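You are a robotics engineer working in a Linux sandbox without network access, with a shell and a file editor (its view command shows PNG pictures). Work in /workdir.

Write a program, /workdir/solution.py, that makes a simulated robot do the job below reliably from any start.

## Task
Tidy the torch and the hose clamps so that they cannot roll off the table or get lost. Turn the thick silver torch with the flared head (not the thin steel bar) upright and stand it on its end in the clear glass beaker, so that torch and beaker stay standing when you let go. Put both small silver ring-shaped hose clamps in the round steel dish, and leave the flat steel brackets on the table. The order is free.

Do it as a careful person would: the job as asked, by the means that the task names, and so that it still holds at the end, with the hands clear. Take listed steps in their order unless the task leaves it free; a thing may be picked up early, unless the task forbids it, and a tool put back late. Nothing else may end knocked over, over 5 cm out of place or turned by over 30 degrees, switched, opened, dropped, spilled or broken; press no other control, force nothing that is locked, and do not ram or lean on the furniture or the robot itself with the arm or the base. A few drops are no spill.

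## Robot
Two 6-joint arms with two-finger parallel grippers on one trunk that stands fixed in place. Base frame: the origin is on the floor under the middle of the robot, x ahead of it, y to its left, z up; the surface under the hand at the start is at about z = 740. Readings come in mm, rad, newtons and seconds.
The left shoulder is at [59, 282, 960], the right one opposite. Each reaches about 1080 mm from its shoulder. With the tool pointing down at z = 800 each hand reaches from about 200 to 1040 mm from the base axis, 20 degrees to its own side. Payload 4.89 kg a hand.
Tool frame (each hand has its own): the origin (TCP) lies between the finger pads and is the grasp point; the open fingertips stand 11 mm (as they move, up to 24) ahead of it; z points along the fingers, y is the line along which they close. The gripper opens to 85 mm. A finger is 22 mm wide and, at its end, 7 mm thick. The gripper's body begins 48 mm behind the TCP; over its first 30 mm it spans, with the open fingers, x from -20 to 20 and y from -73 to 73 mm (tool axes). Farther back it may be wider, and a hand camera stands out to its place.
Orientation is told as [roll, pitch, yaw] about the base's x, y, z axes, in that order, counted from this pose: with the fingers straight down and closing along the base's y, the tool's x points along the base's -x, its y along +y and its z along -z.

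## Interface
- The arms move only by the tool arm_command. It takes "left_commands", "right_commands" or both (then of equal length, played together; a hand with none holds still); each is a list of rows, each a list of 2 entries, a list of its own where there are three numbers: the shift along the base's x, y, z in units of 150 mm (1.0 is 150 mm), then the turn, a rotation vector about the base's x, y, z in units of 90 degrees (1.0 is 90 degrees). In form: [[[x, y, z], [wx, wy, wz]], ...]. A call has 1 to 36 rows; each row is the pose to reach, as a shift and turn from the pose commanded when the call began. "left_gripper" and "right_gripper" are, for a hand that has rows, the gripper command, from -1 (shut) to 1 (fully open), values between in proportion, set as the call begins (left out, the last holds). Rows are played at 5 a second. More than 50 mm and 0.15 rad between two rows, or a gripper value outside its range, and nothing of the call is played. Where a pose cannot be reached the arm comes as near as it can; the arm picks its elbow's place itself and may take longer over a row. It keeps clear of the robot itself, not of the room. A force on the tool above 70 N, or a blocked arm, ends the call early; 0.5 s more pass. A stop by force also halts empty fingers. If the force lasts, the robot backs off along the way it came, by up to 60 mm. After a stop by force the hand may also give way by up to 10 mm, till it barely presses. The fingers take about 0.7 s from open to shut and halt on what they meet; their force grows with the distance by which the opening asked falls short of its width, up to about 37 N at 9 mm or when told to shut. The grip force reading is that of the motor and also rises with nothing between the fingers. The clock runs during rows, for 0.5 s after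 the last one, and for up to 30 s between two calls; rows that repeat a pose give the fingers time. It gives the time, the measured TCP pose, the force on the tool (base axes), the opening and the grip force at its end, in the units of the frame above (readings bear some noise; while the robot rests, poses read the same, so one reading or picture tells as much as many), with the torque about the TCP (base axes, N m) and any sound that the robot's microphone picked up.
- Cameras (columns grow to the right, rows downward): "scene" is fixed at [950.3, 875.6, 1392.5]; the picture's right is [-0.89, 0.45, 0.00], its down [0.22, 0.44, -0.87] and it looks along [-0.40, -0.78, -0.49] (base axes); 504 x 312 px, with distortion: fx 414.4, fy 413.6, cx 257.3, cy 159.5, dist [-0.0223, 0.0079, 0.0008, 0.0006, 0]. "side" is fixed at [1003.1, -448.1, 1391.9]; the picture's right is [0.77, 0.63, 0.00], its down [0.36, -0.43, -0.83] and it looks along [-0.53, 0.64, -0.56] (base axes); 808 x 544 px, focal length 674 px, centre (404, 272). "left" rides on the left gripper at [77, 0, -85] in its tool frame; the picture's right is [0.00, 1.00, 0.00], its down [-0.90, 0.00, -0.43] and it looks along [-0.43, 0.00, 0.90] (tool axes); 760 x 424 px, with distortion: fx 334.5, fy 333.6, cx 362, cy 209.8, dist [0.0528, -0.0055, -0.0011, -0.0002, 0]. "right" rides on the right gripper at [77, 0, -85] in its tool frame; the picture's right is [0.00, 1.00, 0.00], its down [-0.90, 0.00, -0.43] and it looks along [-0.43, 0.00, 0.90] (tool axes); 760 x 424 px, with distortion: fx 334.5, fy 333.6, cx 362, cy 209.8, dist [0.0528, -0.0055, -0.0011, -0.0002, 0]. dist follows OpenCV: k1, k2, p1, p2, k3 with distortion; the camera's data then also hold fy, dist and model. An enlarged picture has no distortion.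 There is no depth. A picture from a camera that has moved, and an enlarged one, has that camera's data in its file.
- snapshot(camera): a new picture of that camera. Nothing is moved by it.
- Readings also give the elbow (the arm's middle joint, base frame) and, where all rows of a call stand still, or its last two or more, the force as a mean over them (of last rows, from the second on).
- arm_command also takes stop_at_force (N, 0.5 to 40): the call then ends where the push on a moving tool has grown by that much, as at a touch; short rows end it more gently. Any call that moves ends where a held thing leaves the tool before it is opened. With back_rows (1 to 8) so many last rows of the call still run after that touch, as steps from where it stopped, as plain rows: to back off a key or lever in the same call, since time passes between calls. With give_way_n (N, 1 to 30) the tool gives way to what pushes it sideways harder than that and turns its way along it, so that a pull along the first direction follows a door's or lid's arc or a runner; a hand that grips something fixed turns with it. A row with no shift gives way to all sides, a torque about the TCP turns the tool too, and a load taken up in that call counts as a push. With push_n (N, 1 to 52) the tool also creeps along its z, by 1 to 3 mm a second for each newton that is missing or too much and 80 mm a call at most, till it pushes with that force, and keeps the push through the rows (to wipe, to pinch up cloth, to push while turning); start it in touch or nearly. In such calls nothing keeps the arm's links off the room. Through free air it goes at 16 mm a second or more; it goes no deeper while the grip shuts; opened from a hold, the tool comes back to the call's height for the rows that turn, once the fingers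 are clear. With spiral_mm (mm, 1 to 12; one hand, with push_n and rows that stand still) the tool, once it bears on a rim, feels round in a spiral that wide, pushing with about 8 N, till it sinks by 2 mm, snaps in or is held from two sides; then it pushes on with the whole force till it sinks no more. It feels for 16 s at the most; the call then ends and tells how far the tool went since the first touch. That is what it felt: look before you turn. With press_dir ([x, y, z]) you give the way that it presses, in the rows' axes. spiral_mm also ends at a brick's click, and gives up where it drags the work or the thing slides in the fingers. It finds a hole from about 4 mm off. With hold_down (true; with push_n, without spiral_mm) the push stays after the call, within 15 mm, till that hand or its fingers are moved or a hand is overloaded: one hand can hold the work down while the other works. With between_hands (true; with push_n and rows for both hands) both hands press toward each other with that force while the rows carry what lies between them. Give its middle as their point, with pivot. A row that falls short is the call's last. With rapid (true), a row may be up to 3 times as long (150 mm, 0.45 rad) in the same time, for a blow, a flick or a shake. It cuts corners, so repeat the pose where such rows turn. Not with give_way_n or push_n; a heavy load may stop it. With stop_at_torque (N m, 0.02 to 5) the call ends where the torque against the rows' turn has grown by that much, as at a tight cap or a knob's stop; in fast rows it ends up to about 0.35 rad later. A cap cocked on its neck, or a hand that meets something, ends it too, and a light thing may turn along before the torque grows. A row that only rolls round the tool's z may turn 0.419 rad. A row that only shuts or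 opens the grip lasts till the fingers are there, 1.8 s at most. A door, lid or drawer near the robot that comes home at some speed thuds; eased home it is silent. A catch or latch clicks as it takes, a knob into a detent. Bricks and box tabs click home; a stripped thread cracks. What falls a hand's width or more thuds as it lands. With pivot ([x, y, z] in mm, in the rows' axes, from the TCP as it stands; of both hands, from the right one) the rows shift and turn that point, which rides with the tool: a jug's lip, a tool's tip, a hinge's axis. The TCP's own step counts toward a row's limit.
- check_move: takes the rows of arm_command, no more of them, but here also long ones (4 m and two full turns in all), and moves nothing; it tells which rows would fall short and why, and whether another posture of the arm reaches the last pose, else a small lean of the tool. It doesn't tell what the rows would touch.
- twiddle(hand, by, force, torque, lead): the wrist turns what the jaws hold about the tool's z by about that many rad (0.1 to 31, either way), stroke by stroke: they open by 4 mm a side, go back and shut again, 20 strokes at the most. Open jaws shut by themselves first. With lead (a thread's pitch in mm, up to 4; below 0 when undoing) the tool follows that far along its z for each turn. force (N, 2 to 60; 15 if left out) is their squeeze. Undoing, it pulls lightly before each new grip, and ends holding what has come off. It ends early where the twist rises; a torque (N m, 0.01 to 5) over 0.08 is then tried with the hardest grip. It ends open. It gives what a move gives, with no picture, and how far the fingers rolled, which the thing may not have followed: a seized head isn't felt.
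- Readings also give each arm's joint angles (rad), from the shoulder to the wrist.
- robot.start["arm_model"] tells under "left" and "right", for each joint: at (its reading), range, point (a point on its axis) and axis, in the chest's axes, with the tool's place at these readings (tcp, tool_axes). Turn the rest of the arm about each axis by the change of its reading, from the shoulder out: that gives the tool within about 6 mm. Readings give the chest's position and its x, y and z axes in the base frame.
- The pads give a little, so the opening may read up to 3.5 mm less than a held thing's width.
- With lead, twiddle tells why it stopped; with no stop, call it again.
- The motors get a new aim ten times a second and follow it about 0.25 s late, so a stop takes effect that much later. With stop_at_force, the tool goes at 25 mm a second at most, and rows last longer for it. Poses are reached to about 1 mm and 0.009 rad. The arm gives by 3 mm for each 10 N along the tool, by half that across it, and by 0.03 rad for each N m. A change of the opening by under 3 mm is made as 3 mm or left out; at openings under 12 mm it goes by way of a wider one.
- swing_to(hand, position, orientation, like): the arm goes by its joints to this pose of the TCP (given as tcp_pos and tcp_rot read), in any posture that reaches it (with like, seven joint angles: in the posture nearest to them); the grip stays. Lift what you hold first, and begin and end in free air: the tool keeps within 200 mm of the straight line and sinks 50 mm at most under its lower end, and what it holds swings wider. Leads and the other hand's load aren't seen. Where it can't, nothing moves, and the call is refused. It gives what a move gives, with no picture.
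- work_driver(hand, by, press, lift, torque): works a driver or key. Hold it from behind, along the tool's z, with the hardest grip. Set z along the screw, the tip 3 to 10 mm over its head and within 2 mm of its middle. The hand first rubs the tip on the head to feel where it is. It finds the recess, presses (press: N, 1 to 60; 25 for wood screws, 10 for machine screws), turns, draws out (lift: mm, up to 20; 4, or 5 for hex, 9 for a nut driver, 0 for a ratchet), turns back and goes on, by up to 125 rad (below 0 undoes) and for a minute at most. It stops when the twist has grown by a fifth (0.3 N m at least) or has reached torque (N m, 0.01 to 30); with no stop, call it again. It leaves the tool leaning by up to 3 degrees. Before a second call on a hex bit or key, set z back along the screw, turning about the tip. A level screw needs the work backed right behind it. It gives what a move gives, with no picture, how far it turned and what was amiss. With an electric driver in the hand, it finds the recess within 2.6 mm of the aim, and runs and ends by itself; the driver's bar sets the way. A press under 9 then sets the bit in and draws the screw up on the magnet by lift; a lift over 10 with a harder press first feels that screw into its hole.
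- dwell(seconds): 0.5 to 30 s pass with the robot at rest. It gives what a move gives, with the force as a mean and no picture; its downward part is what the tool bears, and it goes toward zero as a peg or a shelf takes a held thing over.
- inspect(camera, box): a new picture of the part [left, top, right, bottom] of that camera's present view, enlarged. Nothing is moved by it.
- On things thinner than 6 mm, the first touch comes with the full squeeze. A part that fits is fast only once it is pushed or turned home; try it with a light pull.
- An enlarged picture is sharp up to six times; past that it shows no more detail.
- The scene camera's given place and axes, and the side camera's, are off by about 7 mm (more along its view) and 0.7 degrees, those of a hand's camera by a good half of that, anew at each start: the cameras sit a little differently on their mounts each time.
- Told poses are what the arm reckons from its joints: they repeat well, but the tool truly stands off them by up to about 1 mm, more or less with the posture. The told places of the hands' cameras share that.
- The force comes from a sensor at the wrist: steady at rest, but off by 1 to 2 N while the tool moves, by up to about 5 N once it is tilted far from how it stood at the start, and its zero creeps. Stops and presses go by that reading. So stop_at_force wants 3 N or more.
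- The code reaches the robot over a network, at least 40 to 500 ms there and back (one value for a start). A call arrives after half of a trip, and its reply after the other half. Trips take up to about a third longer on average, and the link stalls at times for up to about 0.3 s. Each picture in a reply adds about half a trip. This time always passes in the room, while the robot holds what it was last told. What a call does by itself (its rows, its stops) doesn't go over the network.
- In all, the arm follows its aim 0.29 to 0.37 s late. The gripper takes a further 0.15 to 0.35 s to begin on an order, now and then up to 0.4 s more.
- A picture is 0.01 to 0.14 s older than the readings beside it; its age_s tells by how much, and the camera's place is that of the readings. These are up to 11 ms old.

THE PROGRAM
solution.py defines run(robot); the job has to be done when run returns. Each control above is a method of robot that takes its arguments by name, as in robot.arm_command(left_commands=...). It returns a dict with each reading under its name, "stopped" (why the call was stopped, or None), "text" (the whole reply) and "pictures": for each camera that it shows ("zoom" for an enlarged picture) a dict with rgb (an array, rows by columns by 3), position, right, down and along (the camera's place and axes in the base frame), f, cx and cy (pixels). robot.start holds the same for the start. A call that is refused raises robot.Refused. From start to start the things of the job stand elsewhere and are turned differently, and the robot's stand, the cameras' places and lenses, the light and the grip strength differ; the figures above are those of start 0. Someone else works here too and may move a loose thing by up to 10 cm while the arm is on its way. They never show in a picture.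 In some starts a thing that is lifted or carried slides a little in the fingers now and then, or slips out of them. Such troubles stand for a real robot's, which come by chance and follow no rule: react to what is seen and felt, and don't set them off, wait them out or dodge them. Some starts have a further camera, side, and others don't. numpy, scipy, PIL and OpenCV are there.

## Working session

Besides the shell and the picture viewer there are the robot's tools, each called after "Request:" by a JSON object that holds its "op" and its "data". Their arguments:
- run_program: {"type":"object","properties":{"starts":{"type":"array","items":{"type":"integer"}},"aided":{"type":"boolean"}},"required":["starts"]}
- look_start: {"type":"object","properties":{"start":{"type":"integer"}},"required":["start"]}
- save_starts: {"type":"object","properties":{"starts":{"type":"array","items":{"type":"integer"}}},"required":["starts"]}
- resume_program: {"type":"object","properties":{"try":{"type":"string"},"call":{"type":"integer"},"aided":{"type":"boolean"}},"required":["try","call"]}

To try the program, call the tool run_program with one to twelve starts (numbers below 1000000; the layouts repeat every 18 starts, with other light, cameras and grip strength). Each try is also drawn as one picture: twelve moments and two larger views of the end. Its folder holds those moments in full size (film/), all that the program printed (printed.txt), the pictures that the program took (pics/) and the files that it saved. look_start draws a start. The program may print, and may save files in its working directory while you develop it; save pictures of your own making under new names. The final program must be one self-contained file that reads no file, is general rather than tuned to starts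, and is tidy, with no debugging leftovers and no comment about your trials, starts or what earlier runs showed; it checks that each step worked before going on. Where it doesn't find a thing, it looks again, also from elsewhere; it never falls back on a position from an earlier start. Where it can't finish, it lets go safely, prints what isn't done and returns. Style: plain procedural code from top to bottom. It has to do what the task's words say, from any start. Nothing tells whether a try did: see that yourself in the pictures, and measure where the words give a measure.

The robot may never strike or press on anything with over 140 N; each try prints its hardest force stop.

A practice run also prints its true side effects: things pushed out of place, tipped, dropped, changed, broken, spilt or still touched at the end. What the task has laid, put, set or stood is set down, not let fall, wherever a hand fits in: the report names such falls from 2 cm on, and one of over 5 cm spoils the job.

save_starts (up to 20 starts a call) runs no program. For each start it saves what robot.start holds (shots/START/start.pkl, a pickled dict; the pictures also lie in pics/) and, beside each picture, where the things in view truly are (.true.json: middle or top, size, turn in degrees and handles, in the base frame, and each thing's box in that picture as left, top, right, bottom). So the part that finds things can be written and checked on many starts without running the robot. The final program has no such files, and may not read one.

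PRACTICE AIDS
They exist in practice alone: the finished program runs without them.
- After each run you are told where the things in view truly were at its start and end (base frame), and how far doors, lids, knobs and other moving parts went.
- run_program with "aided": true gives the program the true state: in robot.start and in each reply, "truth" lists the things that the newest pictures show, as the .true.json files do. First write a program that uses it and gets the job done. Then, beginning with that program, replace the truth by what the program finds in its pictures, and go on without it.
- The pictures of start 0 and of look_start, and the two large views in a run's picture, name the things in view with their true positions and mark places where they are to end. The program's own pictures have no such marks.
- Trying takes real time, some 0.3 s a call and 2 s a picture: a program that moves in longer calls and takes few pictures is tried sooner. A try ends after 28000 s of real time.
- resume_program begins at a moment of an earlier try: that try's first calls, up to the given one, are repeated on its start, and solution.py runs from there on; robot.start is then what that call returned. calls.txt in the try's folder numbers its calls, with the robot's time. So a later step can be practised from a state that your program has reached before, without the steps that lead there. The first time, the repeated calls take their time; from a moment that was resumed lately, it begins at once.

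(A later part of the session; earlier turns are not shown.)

Request:
{"op": "run_program", "data": {"starts": [4,9,12,13,16,5], "aided": true}}

```text
start 4: the program ran to its end; ended at 450 s after 231 calls; force stops 0; side effects: none; picture: runs/020_start4/film.png
truly, at the start (base frame, mm): torch middle [590.0, -206.0, 762.0], turned 87.0 degrees; measuring beaker middle [434.0, -528.0, 787.0], turned 7.0 degrees; hose clamp middle [919.0, 204.0, 750.0], turned -90.0 degrees; parts dish middle [530.0, 185.0, 761.0], turned 107.0 degrees; hose clamp middle [949.0, 139.0, 750.0], turned -90.0 degrees; plus key middle [766.0, 196.0, 785.0], slid to -0.0 (shut 0.0, open 2.0); extension bar middle [550.0, -6.0, 749.0], turned 0.0 degrees; power key middle [753.0, 194.0, 771.0], slid to -0.0 (shut 0.0, open 2.0); minus key middle [740.0, 192.0, 757.0], slid to -0.0 (shut 0.0, open 2.0)
truly, at the end (base frame, mm): torch middle [590.0, -206.0, 762.0], turned 87.0 degrees; measuring beaker middle [434.0, -528.0, 787.0], turned 7.0 degrees; hose clamp middle [554.0, 172.0, 760.0], turned 146.0 degrees; parts dish middle [530.0, 185.0, 761.0], turned 107.0 degrees; hose clamp middle [502.0, 206.0, 760.0], turned -119.0 degrees; right clamp band middle [521.0, 199.0, 760.0], turned to -0.0 degrees (shut 0.0, open 15.0)
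truly, parts that move: plus key slides from 0 (shut) to 2 (open) mm: -0 at the start, -0 to -0 on the way, -0 at the end; power key slides from 0 (shut) to 2 (open) mm: -0 at the start, -0 to -0 on the way, -0 at the end; minus key slides from 0 (shut) to 2 (open) mm: -0 at the start, -0 to -0 on the way, -0 at the end; throttle grip turns from 0 (shut) to 65 (open) degrees: -0 at the start, -0 to -0 on the way, -0 at the end; zip slider slides from 0 (shut) to 197 (open) mm: 0 at the start, 0 to 0 on the way, 0 at the end; left clamp band turns from 0 (shut) to 15 (open) degrees: -0 at the start, -0 to -0 on the way, 0 at the end; left clamp screw turns from 0 (shut) to 360 (open) degrees: 0 at the start, 0 to 2.5 on the way, 2.5 at the end; cut-off lever turns from 0 (shut) to 26 (open) degrees: -0 at the start, -0 to -0 on the way, -0 at the end
The left hand lost its load, 101 mm above the table.
The left hand lost its load, 105 mm above the table.
Done: both hose clamps lie in the dish and the torch stands in the beaker.

start 9: the program ran to its end; ended at 1019 s after 464 calls; force stops 0; side effects: hose clamp was dropped, not set down; hose clamp was let fall 10 cm into its place; picture: runs/020_start9/film.png
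truly, at the start (base frame, mm): torch middle [492.0, 52.0, 762.0], turned 133.0 degrees; measuring beaker middle [498.0, -109.0, 787.0], turned -161.0 degrees; hose clamp middle [869.0, 204.0, 750.0], turned -90.0 degrees; parts dish middle [480.0, 476.0, 761.0], turned 116.0 degrees; hose clamp middle [899.0, 139.0, 750.0], turned -90.0 degrees; extension bar middle [500.0, 218.0, 749.0], turned 0.0 degrees
truly, at the end (base frame, mm): torch middle [492.0, 52.0, 762.0], turned 133.0 degrees; measuring beaker middle [498.0, -109.0, 787.0], turned -161.0 degrees; hose clamp middle [753.0, 96.0, 764.0], turned -156.0 degrees; parts dish middle [480.0, 476.0, 761.0], turned 116.0 degrees; hose clamp middle [491.0, 494.0, 760.0], turned -103.0 degrees; right clamp screw middle [480.0, 478.0, 760.0], turned to 0.5 degrees (shut 0.0, open 360.0); right clamp band middle [511.0, 493.0, 760.0], turned to 0.0 degrees (shut 0.0, open 15.0); extension bar middle [500.0, 218.0, 749.0], turned 0.0 degrees
truly, parts that move: plus key slides from 0 (shut) to 2 (open) mm: -0 at the start, -0 to -0 on the way, -0 at the end; power key slides from 0 (shut) to 2 (open) mm: -0 at the start, -0 to -0 on the way, -0 at the end; minus key slides from 0 (shut) to 2 (open) mm: -0 at the start, -0 to -0 on the way, -0 at the end; throttle grip turns from 0 (shut) to 65 (open) degrees: -0 at the start, -0 to -0 on the way, -0 at the end; zip slider slides from 0 (shut) to 197 (open) mm: 0 at the start, 0 to 1.1 on the way, 1.1 at the end; left clamp screw turns from 0 (shut) to 360 (open) degrees: 0 at the start, 0 to 0.1 on the way, 0.1 at the end; left clamp band turns from 0 (shut) to 15 (open) degrees: -0 at the start, -0 to -0 on the way, 0 at the end; cut-off lever turns from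 0 (shut) to 26 (open) degrees: -0 at the start, -0 to -0 on the way, -0 at the end
Not done: only 1 of the 2 hose clamps could be seen in the dish.

start 12: the program ran to its end; ended at 368 s after 196 calls; force stops 0; side effects: hose clamp was dropped, not set down; hose clamp was let fall 8 cm into its place; picture: runs/020_start12/film.png
truly, at the start (base frame, mm): torch middle [648.0, -240.0, 762.0], turned -156.0 degrees; measuring beaker middle [614.0, -485.0, 787.0], turned 40.0 degrees; hose clamp middle [919.0, 204.0, 750.0], turned -90.0 degrees; parts dish middle [518.0, 90.0, 761.0], turned -52.0 degrees; hose clamp middle [949.0, 139.0, 750.0], turned -90.0 degrees; plus key middle [766.0, 196.0, 785.0], slid to -0.0 (shut 0.0, open 2.0); power key middle [753.0, 194.0, 771.0], slid to -0.0 (shut 0.0, open 2.0); minus key middle [740.0, 193.0, 757.0], slid to -0.0 (shut 0.0, open 2.0); handlebar display middle [783.0, 169.0, 767.0], turned -90.0 degrees; zip slider middle [808.0, 63.0, 765.0], slid to 0.0 (shut 0.0, open 197.0); display lead middle [773.0, 289.0, 752.0]; extension bar middle [550.0, -79.0, 749.0], turned 0.0 degrees; throttle grip middle [854.0, 281.0, 760.0], turned to -0.0 degrees (shut 0.0, open 65.0); left clamp screw middle [913.0, 186.0, 750.0], turned to 0.0 degrees (shut 0.0, open 360.0); case lid middle [918.0, -12.0, 780.0], turned to -0.0 degrees (shut 0.0, open 170.0)
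truly, at the end (base frame, mm): torch middle [648.0, -240.0, 762.0], turned -156.0 degrees; measuring beaker middle [614.0, -485.0, 787.0], turned 40.0 degrees; hose clamp middle [525.0, 53.0, 760.0], turned 84.0 degrees; parts dish middle [518.0, 90.0, 761.0], turned -52.0 degrees; hose clamp middle [541.0, 104.0, 760.0], turned 11.0 degrees
truly, parts that move: plus key slides from 0 (shut) to 2 (open) mm: -0 at the start, -0 to -0 on the way, -0 at the end; power key slides from 0 (shut) to 2 (open) mm: -0 at the start, -0 to -0 on the way, -0 at the end; minus key slides from 0 (shut) to 2 (open) mm: -0 at the start, -0 to -0 on the way, -0 at the end; zip slider slides from 0 (shut) to 197 (open) mm: 0 at the start, 0 to 0 on the way, 0 at the end; throttle grip turns from 0 (shut) to 65 (open) degrees: -0 at the start, -0 to -0 on the way, -0 at the end; left clamp screw turns from 0 (shut) to 360 (open) degrees: 0 at the start, 0 to 13.8 on the way, 13.8 at the end; case lid turns from 0 (shut) to 170 (open) degrees: -0 at the start, -0 to -0 on the way, -0 at the end; left clamp band turns from 0 (shut) to 15 (open) degrees: -0 at the start, -0 to 0.1 on the way, 0.1 at the end
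The left hand lost its load, 104 mm above the table.
The left hand lost its load, 140 mm above the table.
Done: both hose clamps lie in the dish and the torch stands in the beaker.

start 13: the program ran to its end; ended at 734 s after 337 calls; force stops 0; side effects: hose clamp was dropped, not set down; hose clamp was let fall 10 cm into its place; picture: runs/020_start13/film.png
truly, at the start (base frame, mm): torch middle [623.0, -160.0, 762.0], turned 114.0 degrees; measuring beaker middle [449.0, -227.0, 787.0], turned -145.0 degrees; hose clamp middle [869.0, 304.0, 750.0], turned -90.0 degrees; parts dish middle [499.0, 412.0, 761.0], turned 13.0 degrees; hose clamp middle [899.0, 239.0, 750.0], turned -90.0 degrees; plus key middle [716.0, 296.0, 785.0], slid to -0.0 (shut 0.0, open 2.0); power key middle [703.0, 294.0, 771.0], slid to -0.0 (shut 0.0, open 2.0); minus key middle [690.0, 292.0, 757.0], slid to -0.0 (shut 0.0, open 2.0); display lead middle [723.0, 389.0, 752.0]; handlebar display middle [733.0, 269.0, 767.0], turned -90.0 degrees; throttle grip middle [805.0, 381.0, 760.0], turned to -0.0 degrees (shut 0.0, open 65.0)
truly, at the end (base frame, mm): torch middle [623.0, -160.0, 762.0], turned 114.0 degrees; measuring beaker middle [449.0, -227.0, 787.0], turned -145.0 degrees; hose clamp middle [919.0, 275.0, 748.0], turned 53.0 degrees; parts dish middle [499.0, 412.0, 761.0], turned 13.0 degrees; hose clamp middle [878.0, 357.0, 757.0], turned -115.0 degrees
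truly, parts that move: plus key slides from 0 (shut) to 2 (open) mm: -0 at the start, -0 to -0 on the way, -0 at the end; power key slides from 0 (shut) to 2 (open) mm: -0 at the start, -0 to -0 on the way, -0 at the end; minus key slides from 0 (shut) to 2 (open) mm: -0 at the start, -0 to -0 on the way, -0 at the end; throttle grip turns from 0 (shut) to 65 (open) degrees: -0 at the start, -0 to -0 on the way, -0 at the end; zip slider slides from 0 (shut) to 197 (open) mm: 0 at the start, 0 to 0 on the way, 0 at the end; left clamp screw turns from 0 (shut) to 360 (open) degrees: 0 at the start, -0.4 to 0.1 on the way, -0.4 at the end; case lid turns from 0 (shut) to 170 (open) degrees: -0 at the start, -0 to -0 on the way, -0 at the end; left clamp band turns from 0 (shut) to 15 (open) degrees: -0 at the start, -0 to -0 on the way, -0 at the end
The left hand lost its load, 118 mm above the table.
Not done: only 0 of the 2 hose clamps could be seen in the dish.

start 16: the program ran to its end; ended at 1502 s after 672 calls; force stops 0; side effects: hose clamp was dropped, not set down; hose clamp was let fall 10 cm into its place; picture: runs/020_start16/film.png
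truly, at the start (base frame, mm): torch middle [411.0, 62.0, 762.0], turned 104.0 degrees; measuring beaker middle [470.0, -231.0, 787.0], turned 117.0 degrees; hose clamp middle [819.0, 254.0, 750.0], turned -90.0 degrees; parts dish middle [365.0, 427.0, 761.0], turned 11.0 degrees; hose clamp middle [849.0, 189.0, 750.0], turned -90.0 degrees; plus key middle [666.0, 246.0, 785.0], slid to -0.0 (shut 0.0, open 2.0); power key middle [653.0, 244.0, 771.0], slid to -0.0 (shut 0.0, open 2.0); display lead middle [673.0, 339.0, 752.0]; minus key middle [640.0, 243.0, 757.0], slid to -0.0 (shut 0.0, open 2.0); handlebar display middle [683.0, 219.0, 767.0], turned -90.0 degrees; extension bar middle [450.0, 201.0, 749.0], turned 0.0 degrees; throttle grip middle [754.0, 331.0, 760.0], turned to -0.0 degrees (shut 0.0, open 65.0); zip slider middle [708.0, 113.0, 765.0], slid to 0.0 (shut 0.0, open 197.0); case lid middle [818.0, 38.0, 780.0], turned to -0.0 degrees (shut 0.0, open 170.0); twist throttle middle [830.0, 335.0, 761.0], turned -78.0 degrees
truly, at the end (base frame, mm): torch middle [411.0, 62.0, 762.0], turned 104.0 degrees; measuring beaker middle [470.0, -231.0, 787.0], turned 117.0 degrees; hose clamp middle [378.0, 448.0, 760.0], turned -96.0 degrees; parts dish middle [365.0, 427.0, 761.0], turned 11.0 degrees; hose clamp middle [738.0, 160.0, 753.0], turned 25.0 degrees; left clamp band middle [399.0, 449.0, 760.0], turned to 0.0 degrees (shut 0.0, open 15.0); left clamp screw middle [370.0, 431.0, 760.0], turned to 0.3 degrees (shut 0.0, open 360.0); extension bar middle [450.0, 201.0, 749.0], turned 0.0 degrees; display lead middle [673.0, 339.0, 751.0]; plus key middle [666.0, 246.0, 785.0], slid to -0.0 (shut 0.0, open 2.0); power key middle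 [653.0, 245.0, 771.0], slid to -0.0 (shut 0.0, open 2.0)
truly, parts that move: plus key slides from 0 (shut) to 2 (open) mm: -0 at the start, -0 to -0 on the way, -0 at the end; power key slides from 0 (shut) to 2 (open) mm: -0 at the start, -0 to -0 on the way, -0 at the end; minus key slides from 0 (shut) to 2 (open) mm: -0 at the start, -0 to -0 on the way, -0 at the end; throttle grip turns from 0 (shut) to 65 (open) degrees: -0 at the start, -0 to -0 on the way, -0 at the end; zip slider slides from 0 (shut) to 197 (open) mm: 0 at the start, 0 to 0 on the way, 0 at the end; case lid turns from 0 (shut) to 170 (open) degrees: -0 at the start, -0 to -0 on the way, -0 at the end; left clamp screw turns from 0 (shut) to 360 (open) degrees: 0 at the start, 0 to 0.3 on the way, 0.3 at the end; left clamp band turns from 0 (shut) to 15 (open) degrees: -0 at the start, -0 to -0 on the way, 0 at the end
The left hand lost its load, 117 mm above the table.
Not done: only 1 of the 2 hose clamps could be seen in the dish.

start 5: the program ran to its end; ended at 1659 s after 794 calls; force stops 0; side effects: hose clamp was dropped, not set down; hose clamp was let fall 8 cm into its place; picture: runs/020_start5/film.png
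truly, at the start (base frame, mm): torch middle [597.0, -91.0, 762.0], turned 30.0 degrees; measuring beaker middle [610.0, -238.0, 787.0], turned 11.0 degrees; hose clamp middle [869.0, 304.0, 750.0], turned -90.0 degrees; parts dish middle [410.0, 348.0, 761.0], turned 82.0 degrees; hose clamp middle [899.0, 239.0, 750.0], turned -90.0 degrees; plus key middle [716.0, 296.0, 785.0], slid to -0.0 (shut 0.0, open 2.0); power key middle [703.0, 294.0, 771.0], slid to -0.0 (shut 0.0, open 2.0); cut-off brake middle [768.0, -358.0, 756.0], turned -90.0 degrees; minus key middle [690.0, 292.0, 757.0], slid to -0.0 (shut 0.0, open 2.0); display lead middle [723.0, 389.0, 752.0]; handlebar display middle [733.0, 269.0, 767.0], turned -90.0 degrees; throttle grip middle [805.0, 381.0, 760.0], turned to -0.0 degrees (shut 0.0, open 65.0)
truly, at the end (base frame, mm): torch middle [597.0, -91.0, 762.0], turned 30.0 degrees; measuring beaker middle [610.0, -238.0, 787.0], turned 11.0 degrees; hose clamp middle [840.0, 190.0, 754.0], turned -3.0 degrees; parts dish middle [410.0, 348.0, 761.0], turned 82.0 degrees; hose clamp middle [410.0, 376.0, 760.0], turned -95.0 degrees; right clamp band middle [430.0, 377.0, 760.0], turned to 0.0 degrees (shut 0.0, open 15.0); right clamp screw middle [402.0, 358.0, 760.0], turned to 0.5 degrees (shut 0.0, open 360.0); extension bar middle [500.0, 207.0, 749.0], turned 0.0 degrees
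truly, parts that move: plus key slides from 0 (shut) to 2 (open) mm: -0 at the start, -0 to -0 on the way, -0 at the end; power key slides from 0 (shut) to 2 (open) mm: -0 at the start, -0 to -0 on the way, -0 at the end; minus key slides from 0 (shut) to 2 (open) mm: -0 at the start, -0 to -0 on the way, -0 at the end; throttle grip turns from 0 (shut) to 65 (open) degrees: -0 at the start, -0 to -0 on the way, -0 at the end; zip slider slides from 0 (shut) to 197 (open) mm: 0 at the start, 0 to 0 on the way, 0 at the end; left clamp screw turns from 0 (shut) to 360 (open) degrees: 0 at the start, 0 to 0.2 on the way, 0 at the end; case lid turns from 0 (shut) to 170 (open) degrees: -0 at the start, -0 to -0 on the way, -0 at the end; left clamp band turns from 0 (shut) to 15 (open) degrees: -0 at the start, -0 to -0 on the way, 0 at the end
Not done: only 1 of the 2 hose clamps could be seen in the dish.
```

```bash
cd /workdir && cp final_v2.py solution.py; python cl.py '020_*' | cut -c1-900
```

```text
020_start12 367.7 END 2 True 
  DROP [948, 190, 749]/173 [949, 139, 750]/0 p20: g41(r-10,p25) 
  DROP [948, 190, 749]/173 [593, 245, 746]/180 p26: g41(r56,p31) LEFT[588.9, 236.2, 844.4] g41(r46,p34) SET g46(r22,p57) 
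  DROP [968, 205, 748]/174 [545, 104, 760]/180 p58: g41(r6,p64) 
  DROP [962, 261, 746]/0 [545, 104, 760]/180 p65: g46(r6,p71) LEFT[520.9, 109.3, 879.6]
020_start13 733.6 END 0 True 
  DROP [877, 304, 750]/0 [879, 357, 757]/42 p20: g41(r6,p25) 
  DROP [961, 259, 768]/62 [879, 357, 757]/42 p26: g41(r0,p31) STOP+32 g41(r-13,p51) g41(r-13,p52) g13(r-13,p73) g41(r1,p76) g41(r-13,p96) g41(r5,p99) g41(r-13,p119) STOP+38 g41(r-4,p131) g13(r-7,p134) g41(r-13,p137) g41(r-13,p138) STOP+19 g46(r-7,p141) STOP+17 g13(r-11,p145) STOP+24 g41(r-13,p158) g46(r-13,p170) g46(r-13,p171) LEFT[948.2, 288.8, 857.5] g41(r-2,p174) g13(r3,p175) g41(r6,p178) g13(r7,p179)
020_start16 1502.0 END 1 True 
  DROP [819, 254, 750]/0 [837, 433, 747]/174 p20: g41(r7,p25) g41(r32,p26) LEFT[832.1, 428.0, 857.3] g41(r14,p29) 
  DROP [840, 273, 750]/0 [691, 369, 746]/0 p30: g41(r5,p35) SET g41(r11,p45) 
  DROP [378, 448, 760]/0 [738, 160, 753]/90 p46: g11(r7,p72) g11(r16,p88) STOP+9 g11(r2,p112) STOP+10 g11(r9,p136) STOP+11 g41(r-6,p285) g13(r-7,p300) g41(r4,p314) g41(r-5,p446) g41(r-12,p454) g41(r15,p469) g13(r-24,p470)
020_start4 449.5 END 2 True 
  DROP [869, 202, 747]/173 [949, 139, 750]/0 p23: g13(r-10,p28) 
  DROP [869, 202, 747]/173 [975, 160, 750]/171 p29: g41(r14,p34) SET g41(r6,p44) 
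  DROP [554, 172, 760]/180 [871, 229, 746]/0 p45: g41(r6,p52) STOP+6 g41(r3,p55) LEFT[857.8, 226.8, 844.8] g41(r13,p58) STOP+20 g41(r5,p61) g41(r12,p62) STOP+20 g13(r22,p65) 
  DROP [554, 172, 760]/180 [887, 124, 746]/0 p66: g46(r9,p73) SET
020_start5 1659.3 END 1 True 
  DROP [869, 304, 750]/0 [852, 98, 789]/0 p20: g41(r-5,p25) 
  DROP [869, 304, 750]/0 [852, 107, 789]/0 p26: g41(r-5,p31) SET g11(r40,p44) g41(r7,p45) 
  DROP [704, 176, 746]/180 [410, 376, 760]/0 p46: g41(r6,p52) 
  DROP [840, 190, 754]/110 [410, 376, 760]/0 p53: g41(r-9,p149) g11(r-13,p150) g41(r-13,p178) g11(r-13,p191) g13(r-13,p226) g11(r-13,p227) g41(r-12,p255) g46(r-13,p347) g11(r-13,p353) g11(r-13,p440)
020_start9 1018.7 END 1 True 
  DROP [869, 204, 750]/0 [905, 153, 750]/0 p21: g41(r6,p27) 
  DROP [869, 204, 750]/0 [908, 162, 750]/0 p28: g41(r5,p34) SET g41(r7,p44) 
  DROP [753, 96, 764]/69 [491, 494, 760]/0 p45: g11(r-4,p80) STOP+12 g11(r-4,p113) g11(r-13,p130) STOP+19 g11(r-11,p147) STOP+10 g11(r-4,p164) STOP+11
```

```bash
cd /workdir && ls && wc -l src/*.py && cat build.py
```

```text
build.py
cal.pkl
cl.py
data.py
dbg.txt
ds.pkl
ds.py
e1.py
e2.py
e3.py
e4.py
e5.py
e6.py
e7.py
ed.py
edge.pkl
ev.py
final_v1.py
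final_v2.py
h2.pkl
kin.py
kin_test.py
lg.py
lg2.py
mont.py
off.py
pic.py
pics
reg.pkl
reg2.pkl
runs
sheet.py
sheet_a.png
sheet_b.png
shots
solution.py
src
src_v1
src_v2
src_v3a
start0
summ.py
t_a.py
t_b.py
t_bias.py
t_blob.py
t_cal.py
t_edge.py
t_edge2.py
t_false.py
t_glob.py
t_guess.py
t_h2.py
t_held.py
t_hold2.py
t_hous.py
t_miss.py
t_off.py
t_prof.py
t_rad.py
t_reg.py
t_reg2.py
t_rim.py
t_st.py
t_stand.py
t_stay.py
t_torch.py
t_unwrap.py
t_unwrap2.py
t_view.py
t_wrap.py
t_z.py
tsc.py
v
  100 src/aided1.py
   53 src/base0.py
  139 src/camera.py
   96 src/circles.py
   18 src/dbg.py
  193 src/fit.py
   51 src/head.py
  464 src/job.py
  266 src/motion.py
  136 src/search.py
    5 src/tail.py
   23 src/test.py
 1544 total
import sys,re
final=len(sys.argv)>1
import os
parts=['head']+([] if final else ['dbg'])+['motion','camera','circles','fit','search','job']+([] if final else ['tail'])+(['test'] if os.environ.get('T') and not final else [])
s='\n\n\n'.join(open(f'src/{n}.py').read().strip('\n') for n in parts)+'\n'
if final: s=''.join(l for l in s.splitlines(True) if not l.strip().startswith('DBG'))
compile(s,'solution.py','exec');open('solution.py','w').write(s);print(len(s.splitlines()),'lines')
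```

```bash
cd /workdir && cat src/head.py src/motion.py src/camera.py
```

```text
"""Put both hose clamps in the steel dish and stand the torch on its head in the glass beaker.

Lengths are in mm and angles in rad, in the base frame. A pose is [x, y, z, yaw, pitch], so the
fingers always close along a level line. A thing is [x, y, z, direction]; a clamp on the table is given
by the middle of its top, and also by how tall it is as it rests.
"""
import itertools

import cv2
import numpy as np
from scipy import ndimage, optimize, signal
from scipy.spatial.transform import Rotation

UP = np.array([0.0, 0.0, 1.0])
TOOL_DOWN = np.diag([-1.0, 1.0, -1.0])
SIDE = {"left": 1, "right": -1}
OTHER = {"left": "right", "right": "left"}
PARK = {hand: np.array([430.0, 470 * side, 1090, 0, 0]) for hand, side in SIDE.items()}
TABLE = 740.0
AREA = np.array([[230.0, -900.0], [1080.0, 900.0]])     # corners of the area that is searched
CLEAR = 7.0                                             # least gap kept to an obstacle

# Radius and height of each kind of rim, and the cell size with which it is searched for.
RIMS = {"clamp": (19.5, TABLE + 14, 0.7), "raised clamp": (19.5, TABLE + 48, 0.7),
        "clamp in dish": (19.5, TABLE + 26, 0.6), "dish": (74.0, TABLE + 42, 1.6), "beaker": (34.3, TABLE + 95, 1.2)}
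DISH_FLOOR = TABLE + 14
BEAKER_FLOOR = TABLE + 2

# Ways to take a clamp: the hand's turn from its direction, the shift that way, the width held, and a cost.
# A lying clamp is held across its ring or, where room is short, by its housing; one on edge by the top of its band.
LYING, ON_EDGE = 14.0, 39.0         # how tall it is
CLAMP_WAYS = {LYING: [(0, 0, 41, 0), (0.48, 0, 41, 2), (np.pi / 2, 23.5, 13, 10), (-0.48, 0, 41, 2),
                      (np.pi / 2, 4, 46, 9), (0.25, 0, 41, 1), (-0.25, 0, 41, 1)],
              ON_EDGE: [(0, 0, 11, 0), (0, 7, 11, 2), (0, -7, 11, 2)]}

# Along the torch from its head's face: its radii, its crosswise edges and the places to hold it.
TORCH_LENGTH = 167.0
TORCH_SHAPE = np.array([[0, 42.6, 58.6, 167], [21.7, 21.7, 14.9, 14.9]])
TORCH_LINES = np.array([2.8, 17.8, 20.8, 25.0, 26.6, 30.9, 32.5, 43.0, 66.8, 84.5])
TORCH_HOLD = 125.5
TORCH_WAIST = 106.0
TORCH_SLOPE = 0.055                 # of its axis as it lies
HOLD_BIAS = 2.5                     # how much too far ahead the hand's camera places a held torch

now = {}                            # the latest readings
cameras = {}                        # each hand's camera, in its tool's axes
loads = {"left": [], "right": []}   # balls that cover what each hand holds
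obstacles = {}                      # what the hands must not touch: (distance in plan, top)
clutter = {}                        # low things that they keep away from where they can
places = {}                         # where each kind of thing was seen last
hints = {}                          # where each kind of thing might be, best first
# ---------------------------------------------------------------- arm geometry

def axes(pose):
    """Tool axes, as columns, of one pose or of many."""
    pose = np.asarray(pose, float)
    angles = np.stack([0 * pose[..., 4], pose[..., 4], pose[..., 3]], -1)
    return Rotation.from_euler("xyz", angles).as_matrix() @ TOOL_DOWN


def heading(angle):
    return np.array([np.cos(angle), np.sin(angle), 0.0])


def wrap(angle):
    return (angle + np.pi) % (2 * np.pi) - np.pi


def here(hand):
    _, pitch, yaw = now[hand + "_tcp_rot"]
    return np.array([*now[hand + "_tcp_pos"], yaw, pitch])


def tool(hand):
    """The measured place and axes of a hand's tool."""
    turn = Rotation.from_euler("xyz", now[hand + "_tcp_rot"]).as_matrix()
    return np.array(now[hand + "_tcp_pos"]), turn @ TOOL_DOWN


def raised(pose, height):
    return np.array([pose[0], pose[1], height, pose[3], pose[4]])


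def shifted(pose, shift):
    return pose + np.r_[shift, 0, 0]


def fingertip(opening):
    """How far the fingertips stand ahead of the TCP at this opening."""
    return 11 + 54 * (np.sqrt(1 - ((opening / 2 - 4.8) / 57) ** 2) - 0.75)


def finger_depth(opening, pitch):
    """How far the lowest corner of the fingers lies under the TCP."""
    return fingertip(opening) * np.cos(pitch) + 11 * abs(np.sin(pitch))


def arm_shape(hand, poses):
    """Least margin to the arm's limits (rad) and points of its wrist and forearm, for each pose."""
    side = SIDE[hand]
    base = np.array([60, 420 * side, 960])
    frames = axes(poses)
    x, z = frames[:, :, 0], frames[:, :, 2]
    wrist = poses[:, :3] - 242 * z - base
    swing = np.arctan2(wrist[:, 1], wrist[:, 0])
    swing += side * np.arcsin(np.minimum(134 / np.hypot(wrist[:, 0], wrist[:, 1]), 1))
    out = np.c_[np.cos(swing), np.sin(swing), 0 * swing]
    across = np.cross(UP, out)
    link = np.cross(z, across)
    bend = np.linalg.norm(link, axis=1)
    link /= np.maximum(bend, 1e-6)[:, None]
    knuckle = wrist - 100 * link
    ahead, above = (knuckle * out).sum(1), knuckle[:, 2]
    span = np.hypot(ahead, above)
    elbow = np.arccos(np.clip((span ** 2 - 425 ** 2 - 392 ** 2) / (2 * 425 * 392), -1, 1))
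    shoulder = np.arctan2(ahead, above) - np.arctan2(392 * np.sin(elbow), 425 + 392 * np.cos(elbow))
    roll = np.arctan2((np.cross(link, x) * z).sum(1), -(link * x).sum(1))
    margin = np.min([elbow - 0.2, 2.7 - elbow, 3.0 - abs(roll), bend - 0.35, 1.8 - shoulder], axis=0)
    forearm_end = knuckle + 127 * side * across
    forearm_start = 425 * (np.sin(shoulder)[:, None] * out + np.cos(shoulder)[:, None] * UP)
    points = np.stack([wrist, knuckle, forearm_end, 0.7 * forearm_end + 0.3 * forearm_start], 1)
    return margin, points + base


def margin_of(hand, *poses):
    return arm_shape(hand, np.array(poses))[0].min()


def hand_balls(opening):
    """Balls (x, y, z, radius in the tool frame) that cover the hand; the first two are its pads."""
    half = opening / 2
    pairs = [(0, half + 4, 3, 13), (0, half + 10, -28, 17), (0, half + 16, -55, 20),
             (0, 36, -80, 24), (82, 18, -95, 27)]
    balls = [(x, sign * y, z, r) for x, y, z, r in pairs for sign in (1, -1)]
    return np.array(balls + [(0, 0, z, 46) for z in (-105, -135, -165, -200)], float)


def clearance(hand, poses, opening, load=(), among=obstacles):
    """Least distance of the arm, the hand and the balls of its load from these obstacles."""
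    poses = np.atleast_2d(poses)
    balls = np.array([*hand_balls(opening), *load])
    centres = poses[:, None, :3] + np.einsum("nij,kj->nki", axes(poses), balls[:, :3])
    centres = np.concatenate([centres, arm_shape(hand, poses)[1]], 1)
    radii = np.r_[balls[:, 3], 62, 62, 62, 50]
    gaps = centres[..., 2] - TABLE - radii
    gaps[:, :4] = gaps[:, len(balls) - len(load):len(balls)] = np.inf
    for distance, top in among.values():
        flat = np.maximum(distance(centres[..., :2]), 0)
        gaps = np.minimum(gaps, np.hypot(flat, np.maximum(centres[..., 2] - top, 0)) - radii)
    return gaps.min()


def round_obstacle(centre, radius, top):
    middle = np.array(centre[:2])
    return lambda xy: np.linalg.norm(xy - middle, axis=-1) - radius, top


def path_through(poses, step=35, turn=0.12):
    """Straight pieces through the poses, in steps that start and end gently; without the first pose."""
    pieces = []
    for a, b in zip(poses, poses[1:]):
        change = b - a
        count = int(max(np.linalg.norm(change[:3]) / step, np.hypot(*change[3:]) / turn)) + 1
        shares = np.arange(1, count + 1) / count
        if count > 1:
            shares = np.r_[0.4 / count, shares[:-1], 1 - 0.3 / count, 1]
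        pieces.append(a + shares[:, None] * change)
    return np.concatenate(pieces)


def is_free(hand, poses, opening, load=()):
    """Whether the way through the poses is in reach and clear, or at least no worse than its start."""
    path = path_through(poses, 20)
    if margin_of(hand, *path) < min(0, margin_of(hand, poses[0]) - 0.03):
        return False
    return clearance(hand, path, opening, load) > min(CLEAR, clearance(hand, poses[0], opening, load) - 2)


def route(hand, start, goal, opening, load=()):
    """Poses of a free way from start to goal, or None."""
    if margin_of(hand, goal) < 0 or clearance(hand, goal, opening, load) < CLEAR:
        return None
    short = wrap(goal[3] - start[3])
    top = max(start[2], goal[2])
    for turn in (short, short - np.copysign(2 * np.pi, short)):
        end = np.r_[goal[:3], start[3] + turn, goal[4]]
        middle = (start + end) / 2
        hub = np.r_[0.6 * middle[:2] + 0.4 * PARK[hand][:2], max(top, 1020), middle[3], 0]
        ways = [[start, end]] if min(start[2], goal[2]) > 930 else []
        ways += [[start, raised(start, height), raised(end, height), end] for height in (top, top + 90)]
        ways += [[start, raised(start, max(start[2], height)), hub, raised(end, max(end[2], height)), end]
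                 for height in (930, 860)]
        for way in ways:
            corners = [a for a, b in zip(way[1:], way[2:]) if (a != b).any() and (a != start).any()]
            way = [start, *corners, end]
            if is_free(hand, way, opening, load):
                return way
    return None


# ---------------------------------------------------------------- moving

def rows_for(hand, path):
    """The path as rows of a command, led in gently from where the tool really stands."""
    start, frame = tool(hand)
    turns = Rotation.from_matrix(axes(path) @ frame.T).as_rotvec()
    for before, turn in zip(turns, turns[1:]):
        long_way = turn * (1 - 2 * np.pi / max(np.linalg.norm(turn), 1e-9))
        if np.linalg.norm(long_way - before) < np.linalg.norm(turn - before):
            turn[:] = long_way
    rows = np.stack([(path[:, :3] - start) / 150, turns / (np.pi / 2)], 1)
    count = int(np.linalg.norm(turns[0]) / 0.13) + 1
    return [(rows[0] * share / count).tolist() for share in range(1, count)] + rows.tolist()


def robot_allows(robot, hand, poses):
    """The robot's own verdict on a way, which also covers its body and its other arm."""
    path = path_through(poses, 120, 0.4)
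    path = path[np.unique(np.linspace(0, len(path) - 1, 30).round().astype(int))]
    try:
        reply = robot.check_move(**{hand + "_commands": rows_for(hand, path)})
    except robot.Refused:
        DBG("check refused")
        return False
    DBG("check", reply["text"][:600].replace("\n", " | "), now[hand + "_joint angles"] if hand + "_joint angles" in now else "")
    return "fall short" not in reply["text"]


def follow(robot, hand, poses, step=35, turn=0.12, opening=None, touch=None):
    """Play the way through the poses; True if the hand got to its end."""
    path = path_through(poses, step, turn)
    for part in np.array_split(path, (len(path) + 23) // 24):
        order = {hand + "_commands": rows_for(hand, np.r_[part, part[-1:]])}
        if opening is not None:
            order[hand + "_gripper"] = opening / 42.5 - 1
        if touch:
            order["stop_at_force"] = touch
        try:
            now.update(robot.arm_command(**order))
        except robot.Refused:
            DBG("REFUSED", __import__("sys").exc_info()[1])
            return False
        DBG_move(hand, part[-1])
        miss = here(hand) - part[-1]
        if now["stopped"] or np.linalg.norm(miss[:3]) > 4 or abs(wrap(miss[3:])).max() > 0.03:
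            return False
    return True


def straight(robot, hand, goal, step=20, touch=None):
    start = here(hand)
    end = np.r_[goal[:3], start[3] + wrap(goal[3] - start[3]), goal[4]]
    return follow(robot, hand, [start, end], step, 0.08, touch=touch)


def go(robot, hand, goal, opening=None):
    """Move to the goal by a free way, slowly if something is held; a held thing is never let go."""
    load = loads[hand]
    opening = None if load else opening
    way = route(hand, here(hand), goal, max(opening or 0, now[hand + "_opening"]), load)
    DBG("go", hand, goal, "NO ROUTE" if way is None else len(way))
    if way is None:
        return False
    step, turn = (25, 0.1) if load else (40, 0.125)
    return follow(robot, hand, way, step, turn, opening)


def park(robot, hand):
    if np.linalg.norm(here(hand)[:3] - PARK[hand][:3]) > 10 and not go(robot, hand, PARK[hand], 85):
        straight(robot, hand, raised(here(hand), max(here(hand)[2], 980)))
        go(robot, hand, PARK[hand], 85)


def set_grip(robot, hand, opening):
    """Open or shut the fingers with the hand at rest, and give the opening reached."""
    still = [[[0, 0, 0], [0, 0, 0]]] * 7
    now.update(robot.arm_command(**{hand + "_commands": still, hand + "_gripper": opening / 42.5 - 1}))
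    DBG_move(hand, here(hand))
    return now[hand + "_opening"]


def holding(hand):
    """Whether the fingers still have their load."""
    if loads[hand] and (now[hand + "_opening"] < 6 or "left the tool" in (now["stopped"] or "")):
        print(f"The {hand} hand lost its load, {here(hand)[2] - TABLE:.0f} mm above the table.")
        loads[hand] = []
    return bool(loads[hand])


def let_go(robot, hand, opening):
    set_grip(robot, hand, opening)
    loads[hand] = []


def rise(robot, hand, height):
    return straight(robot, hand, raised(here(hand), max(height, here(hand)[2])), 15)


def feel_down(robot, hand, expected, leeway):
    """Lower the hand till it touches, slowly round the expected height; gives the height or None."""
    pose = here(hand)
    if pose[2] > expected + 25 and not straight(robot, hand, raised(pose, expected + 15), 5, 5):
        return here(hand)[2]
    return None if straight(robot, hand, raised(pose, expected - leeway), 2.5, 4) else here(hand)[2]


def put_back(robot, hand, grip, opening):
    """Set the load, if there is one, down again at the grip's pose; then open the hand and draw it up."""
    for _ in range(2):
        if not holding(hand) or go(robot, hand, raised(grip, grip[2] + 70)):
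            break
        rise(robot, hand, 1020 if holding(hand) else 0)
    for _ in range(3):
        if not holding(hand) or (feel_down(robot, hand, grip[2], 10) or 0) < grip[2] + 15:
            break
    let_go(robot, hand, opening)
    rise(robot, hand, 900)
# ---------------------------------------------------------------- pictures

def mounted(shot, fix):
    """The picture with its camera shifted and turned by fix (mm, rad, in the camera's axes)."""
    frame = shot["frame"] @ Rotation.from_rotvec(fix[3:]).as_matrix()
    return dict(shot, frame=frame, place=shot["place"] + shot["frame"] @ fix[:3])


def to_shot(picture):
    frame = np.array([picture["right"], picture["down"], picture["along"]], float).T
    return dict(rgb=np.asarray(picture["rgb"], np.uint8), place=np.array(picture["position"], float), frame=frame,
                f=picture["f"], centre=np.array([picture["cx"], picture["cy"]]))


def learn_camera(hand, picture):
    shot, (tcp, frame) = to_shot(picture), tool(hand)
    cameras[hand] = dict(shot, place=(shot["place"] - tcp) @ frame, frame=frame.T @ shot["frame"], fix=np.zeros(6))


def view_pose(hand, target, yaw, pitch, distance):
    """The pose from which the hand's camera looks at the target from this distance."""
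    camera = cameras[hand]
    ahead = camera["place"] + distance * camera["frame"][:, 2]
    return np.r_[np.asarray(target[:3]) - axes([0, 0, 0, yaw, pitch]) @ ahead, yaw, pitch]


def take_picture(robot, hand, target=None, half=None):
    """A picture from the hand's camera: all of it, or what lies within half of the target."""
    camera, (tcp, frame) = cameras[hand], tool(hand)
    whole = np.array(camera["rgb"].shape[1::-1])
    corner, size = np.zeros(2), whole
    if target is not None:
        point = (target[:3] - tcp) @ frame
        depth = max((point - camera["place"]) @ camera["frame"][:, 2], 1)
        size = whole * np.clip(2 * half * camera["f"] / depth / whole[1], 1 / 6, 1)
        corner = np.clip(project(camera, point) - size / 2, 0, whole - size)
    reply = robot.inspect(camera=hand, box=[int(round(edge)) for edge in (*corner, *(corner + size))])
    DBG_pic(hand, reply, target)
    return mounted(to_shot(reply["pictures"]["zoom"]), camera["fix"])


def project(shot, points):
    local = (np.asarray(points) - shot["place"]) @ shot["frame"]
    return shot["f"] * local[..., :2] / np.maximum(local[..., 2:], 1.0) + shot["centre"]


def cast(shot, pixels, height):
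    """Where the rays through the pixels meet the level plane at this height."""
    flat = (np.asarray(pixels, float) - shot["centre"]) / shot["f"]
    rays = np.concatenate([flat, np.ones_like(flat[..., :1])], -1) @ shot["frame"].T
    return shot["place"] + rays * (height - shot["place"][2]) / np.minimum(rays[..., 2:], -0.05)


def top_view(shot, height, low, high, cell):
    """The picture redrawn on a level plane: rows run along x and columns along y, from low to high."""
    xs, ys = np.arange(low[0], high[0], cell), np.arange(low[1], high[1], cell)
    grid = np.stack(np.broadcast_arrays(xs[:, None], ys[None, :], height), -1)
    pixels = project(shot, grid).astype(np.float32)
    rgb = shot["rgb"].astype(np.float32)
    shrink = cell * shot["f"] / np.linalg.norm(grid[len(xs) // 2, len(ys) // 2] - shot["place"])
    if shrink > 1.3:
        rgb = cv2.GaussianBlur(rgb, (0, 0), 0.4 * shrink)
    view = cv2.remap(rgb, pixels, None, cv2.INTER_LINEAR, borderMode=cv2.BORDER_REPLICATE)
    inside = ((pixels > 2) & (pixels < np.array(rgb.shape[1::-1]) - 3)).all(-1)
    return view, inside


def log_grey(rgb):
    return np.log(rgb.astype(np.float32).mean(-1) + 12)


def warmth(rgb):
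    """How much redder than blue: high on the wood, near zero on steel and on black things."""
    rgb = rgb.astype(np.float32)
    return np.log((rgb[..., 0] + 12) / (rgb[..., 2] + 12))


def against_wood(shot, rgb):
    """Brightness and warmth of these colours, as shares of the wood's in this picture."""
    pixels = shot["rgb"][::3, ::3].reshape(-1, 3)
    grey, warm = log_grey(pixels), warmth(pixels)
    bright = grey > np.percentile(grey, 85) - 0.5
    wood = np.median(pixels[bright & (warm >= np.median(warm[bright]))], axis=0)
    return rgb.mean(-1) / max(wood.mean(), 1), warmth(rgb) / max(warmth(wood), 0.1)


def grain_matches(first, second, middle):
    """Pixel pairs at which two pictures show the same spot of the wood's grain."""
    low, half, reach = np.array(middle[:2]) - 300, 16, 22
    grains, woods = [], []
    for shot in (first, second):
        view, inside = top_view(shot, TABLE, low, low + 600, 1.0)
        grey = log_grey(view)
        grains.append(cv2.GaussianBlur(grey, (0, 0), 1.2) - cv2.GaussianBlur(grey, (0, 0), 5))
        wood = inside & (grey > np.percentile(grey[inside], 80) - 0.6) & (abs(grains[-1]) < 0.2)
        woods.append(ndimage.minimum_filter(wood, 2 * half + 7))
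    spots = []
    for i in range(half + reach, 600 - half - reach, 18):
        for j in range(half + reach, 600 - half - reach, 18):
            if not (woods[0][i, j] and woods[1][i, j]):
                continue
            wide = half + reach
            fit = cv2.matchTemplate(grains[1][i - wide:i + wide + 1, j - wide:j + wide + 1],
                                    grains[0][i - half:i + half + 1, j - half:j + half + 1], cv2.TM_CCOEFF_NORMED)
            if fit.max() > 0.65:
                spots.append([[i, j], [i, j] + peak_of(fit) - reach])
    spots = np.reshape(spots, (-1, 2, 2)) + low
    spots = np.concatenate([spots, np.full((len(spots), 2, 1), TABLE)], -1)
    return project(first, spots[:, 0]), project(second, spots[:, 1])


def peak_of(scores):
    """Row and column of the highest score, to a fraction of a cell."""
    i, j = np.unravel_index(np.argmax(scores), scores.shape)
    peak = np.array([i, j], float)
    if 0 < i < scores.shape[0] - 1 and 0 < j < scores.shape[1] - 1:
        for axis, (a, b, c) in enumerate((scores[i - 1:i + 2, j], scores[i, j - 1:j + 2])):
            peak[axis] += 0.5 * (a - c) / min(a - 2 * b + c, -1e-9)
    return peak


def mount_error(shots, middle):
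    """The shift and turn of a hand's camera that make its pictures of the table agree."""
    pairs = [(a, b, *grain_matches(a, b, middle)) for n, a in enumerate(shots) for b in shots[:n]]
    DBG("matches", [len(p[2]) for p in pairs])
    spread = np.array([5, 5, 6, 0.01, 0.01, 0.01])

    def misfit(scaled):
        fix = scaled * spread
        gaps = [cast(mounted(a, fix), at_a, TABLE) - cast(mounted(b, fix), at_b, TABLE) for a, b, at_a, at_b in pairs]
        return np.r_[np.concatenate(gaps)[:, :2].ravel(), scaled]

    scaled = np.zeros(6)
    for tolerance in (4, 0.8):
        scaled = optimize.least_squares(misfit, scaled, loss="cauchy", f_scale=tolerance).x
    DBG('mount', scaled * spread * [1, 1, 1, 57, 57, 57], np.median(abs(misfit(scaled))))
    return scaled * spread
```

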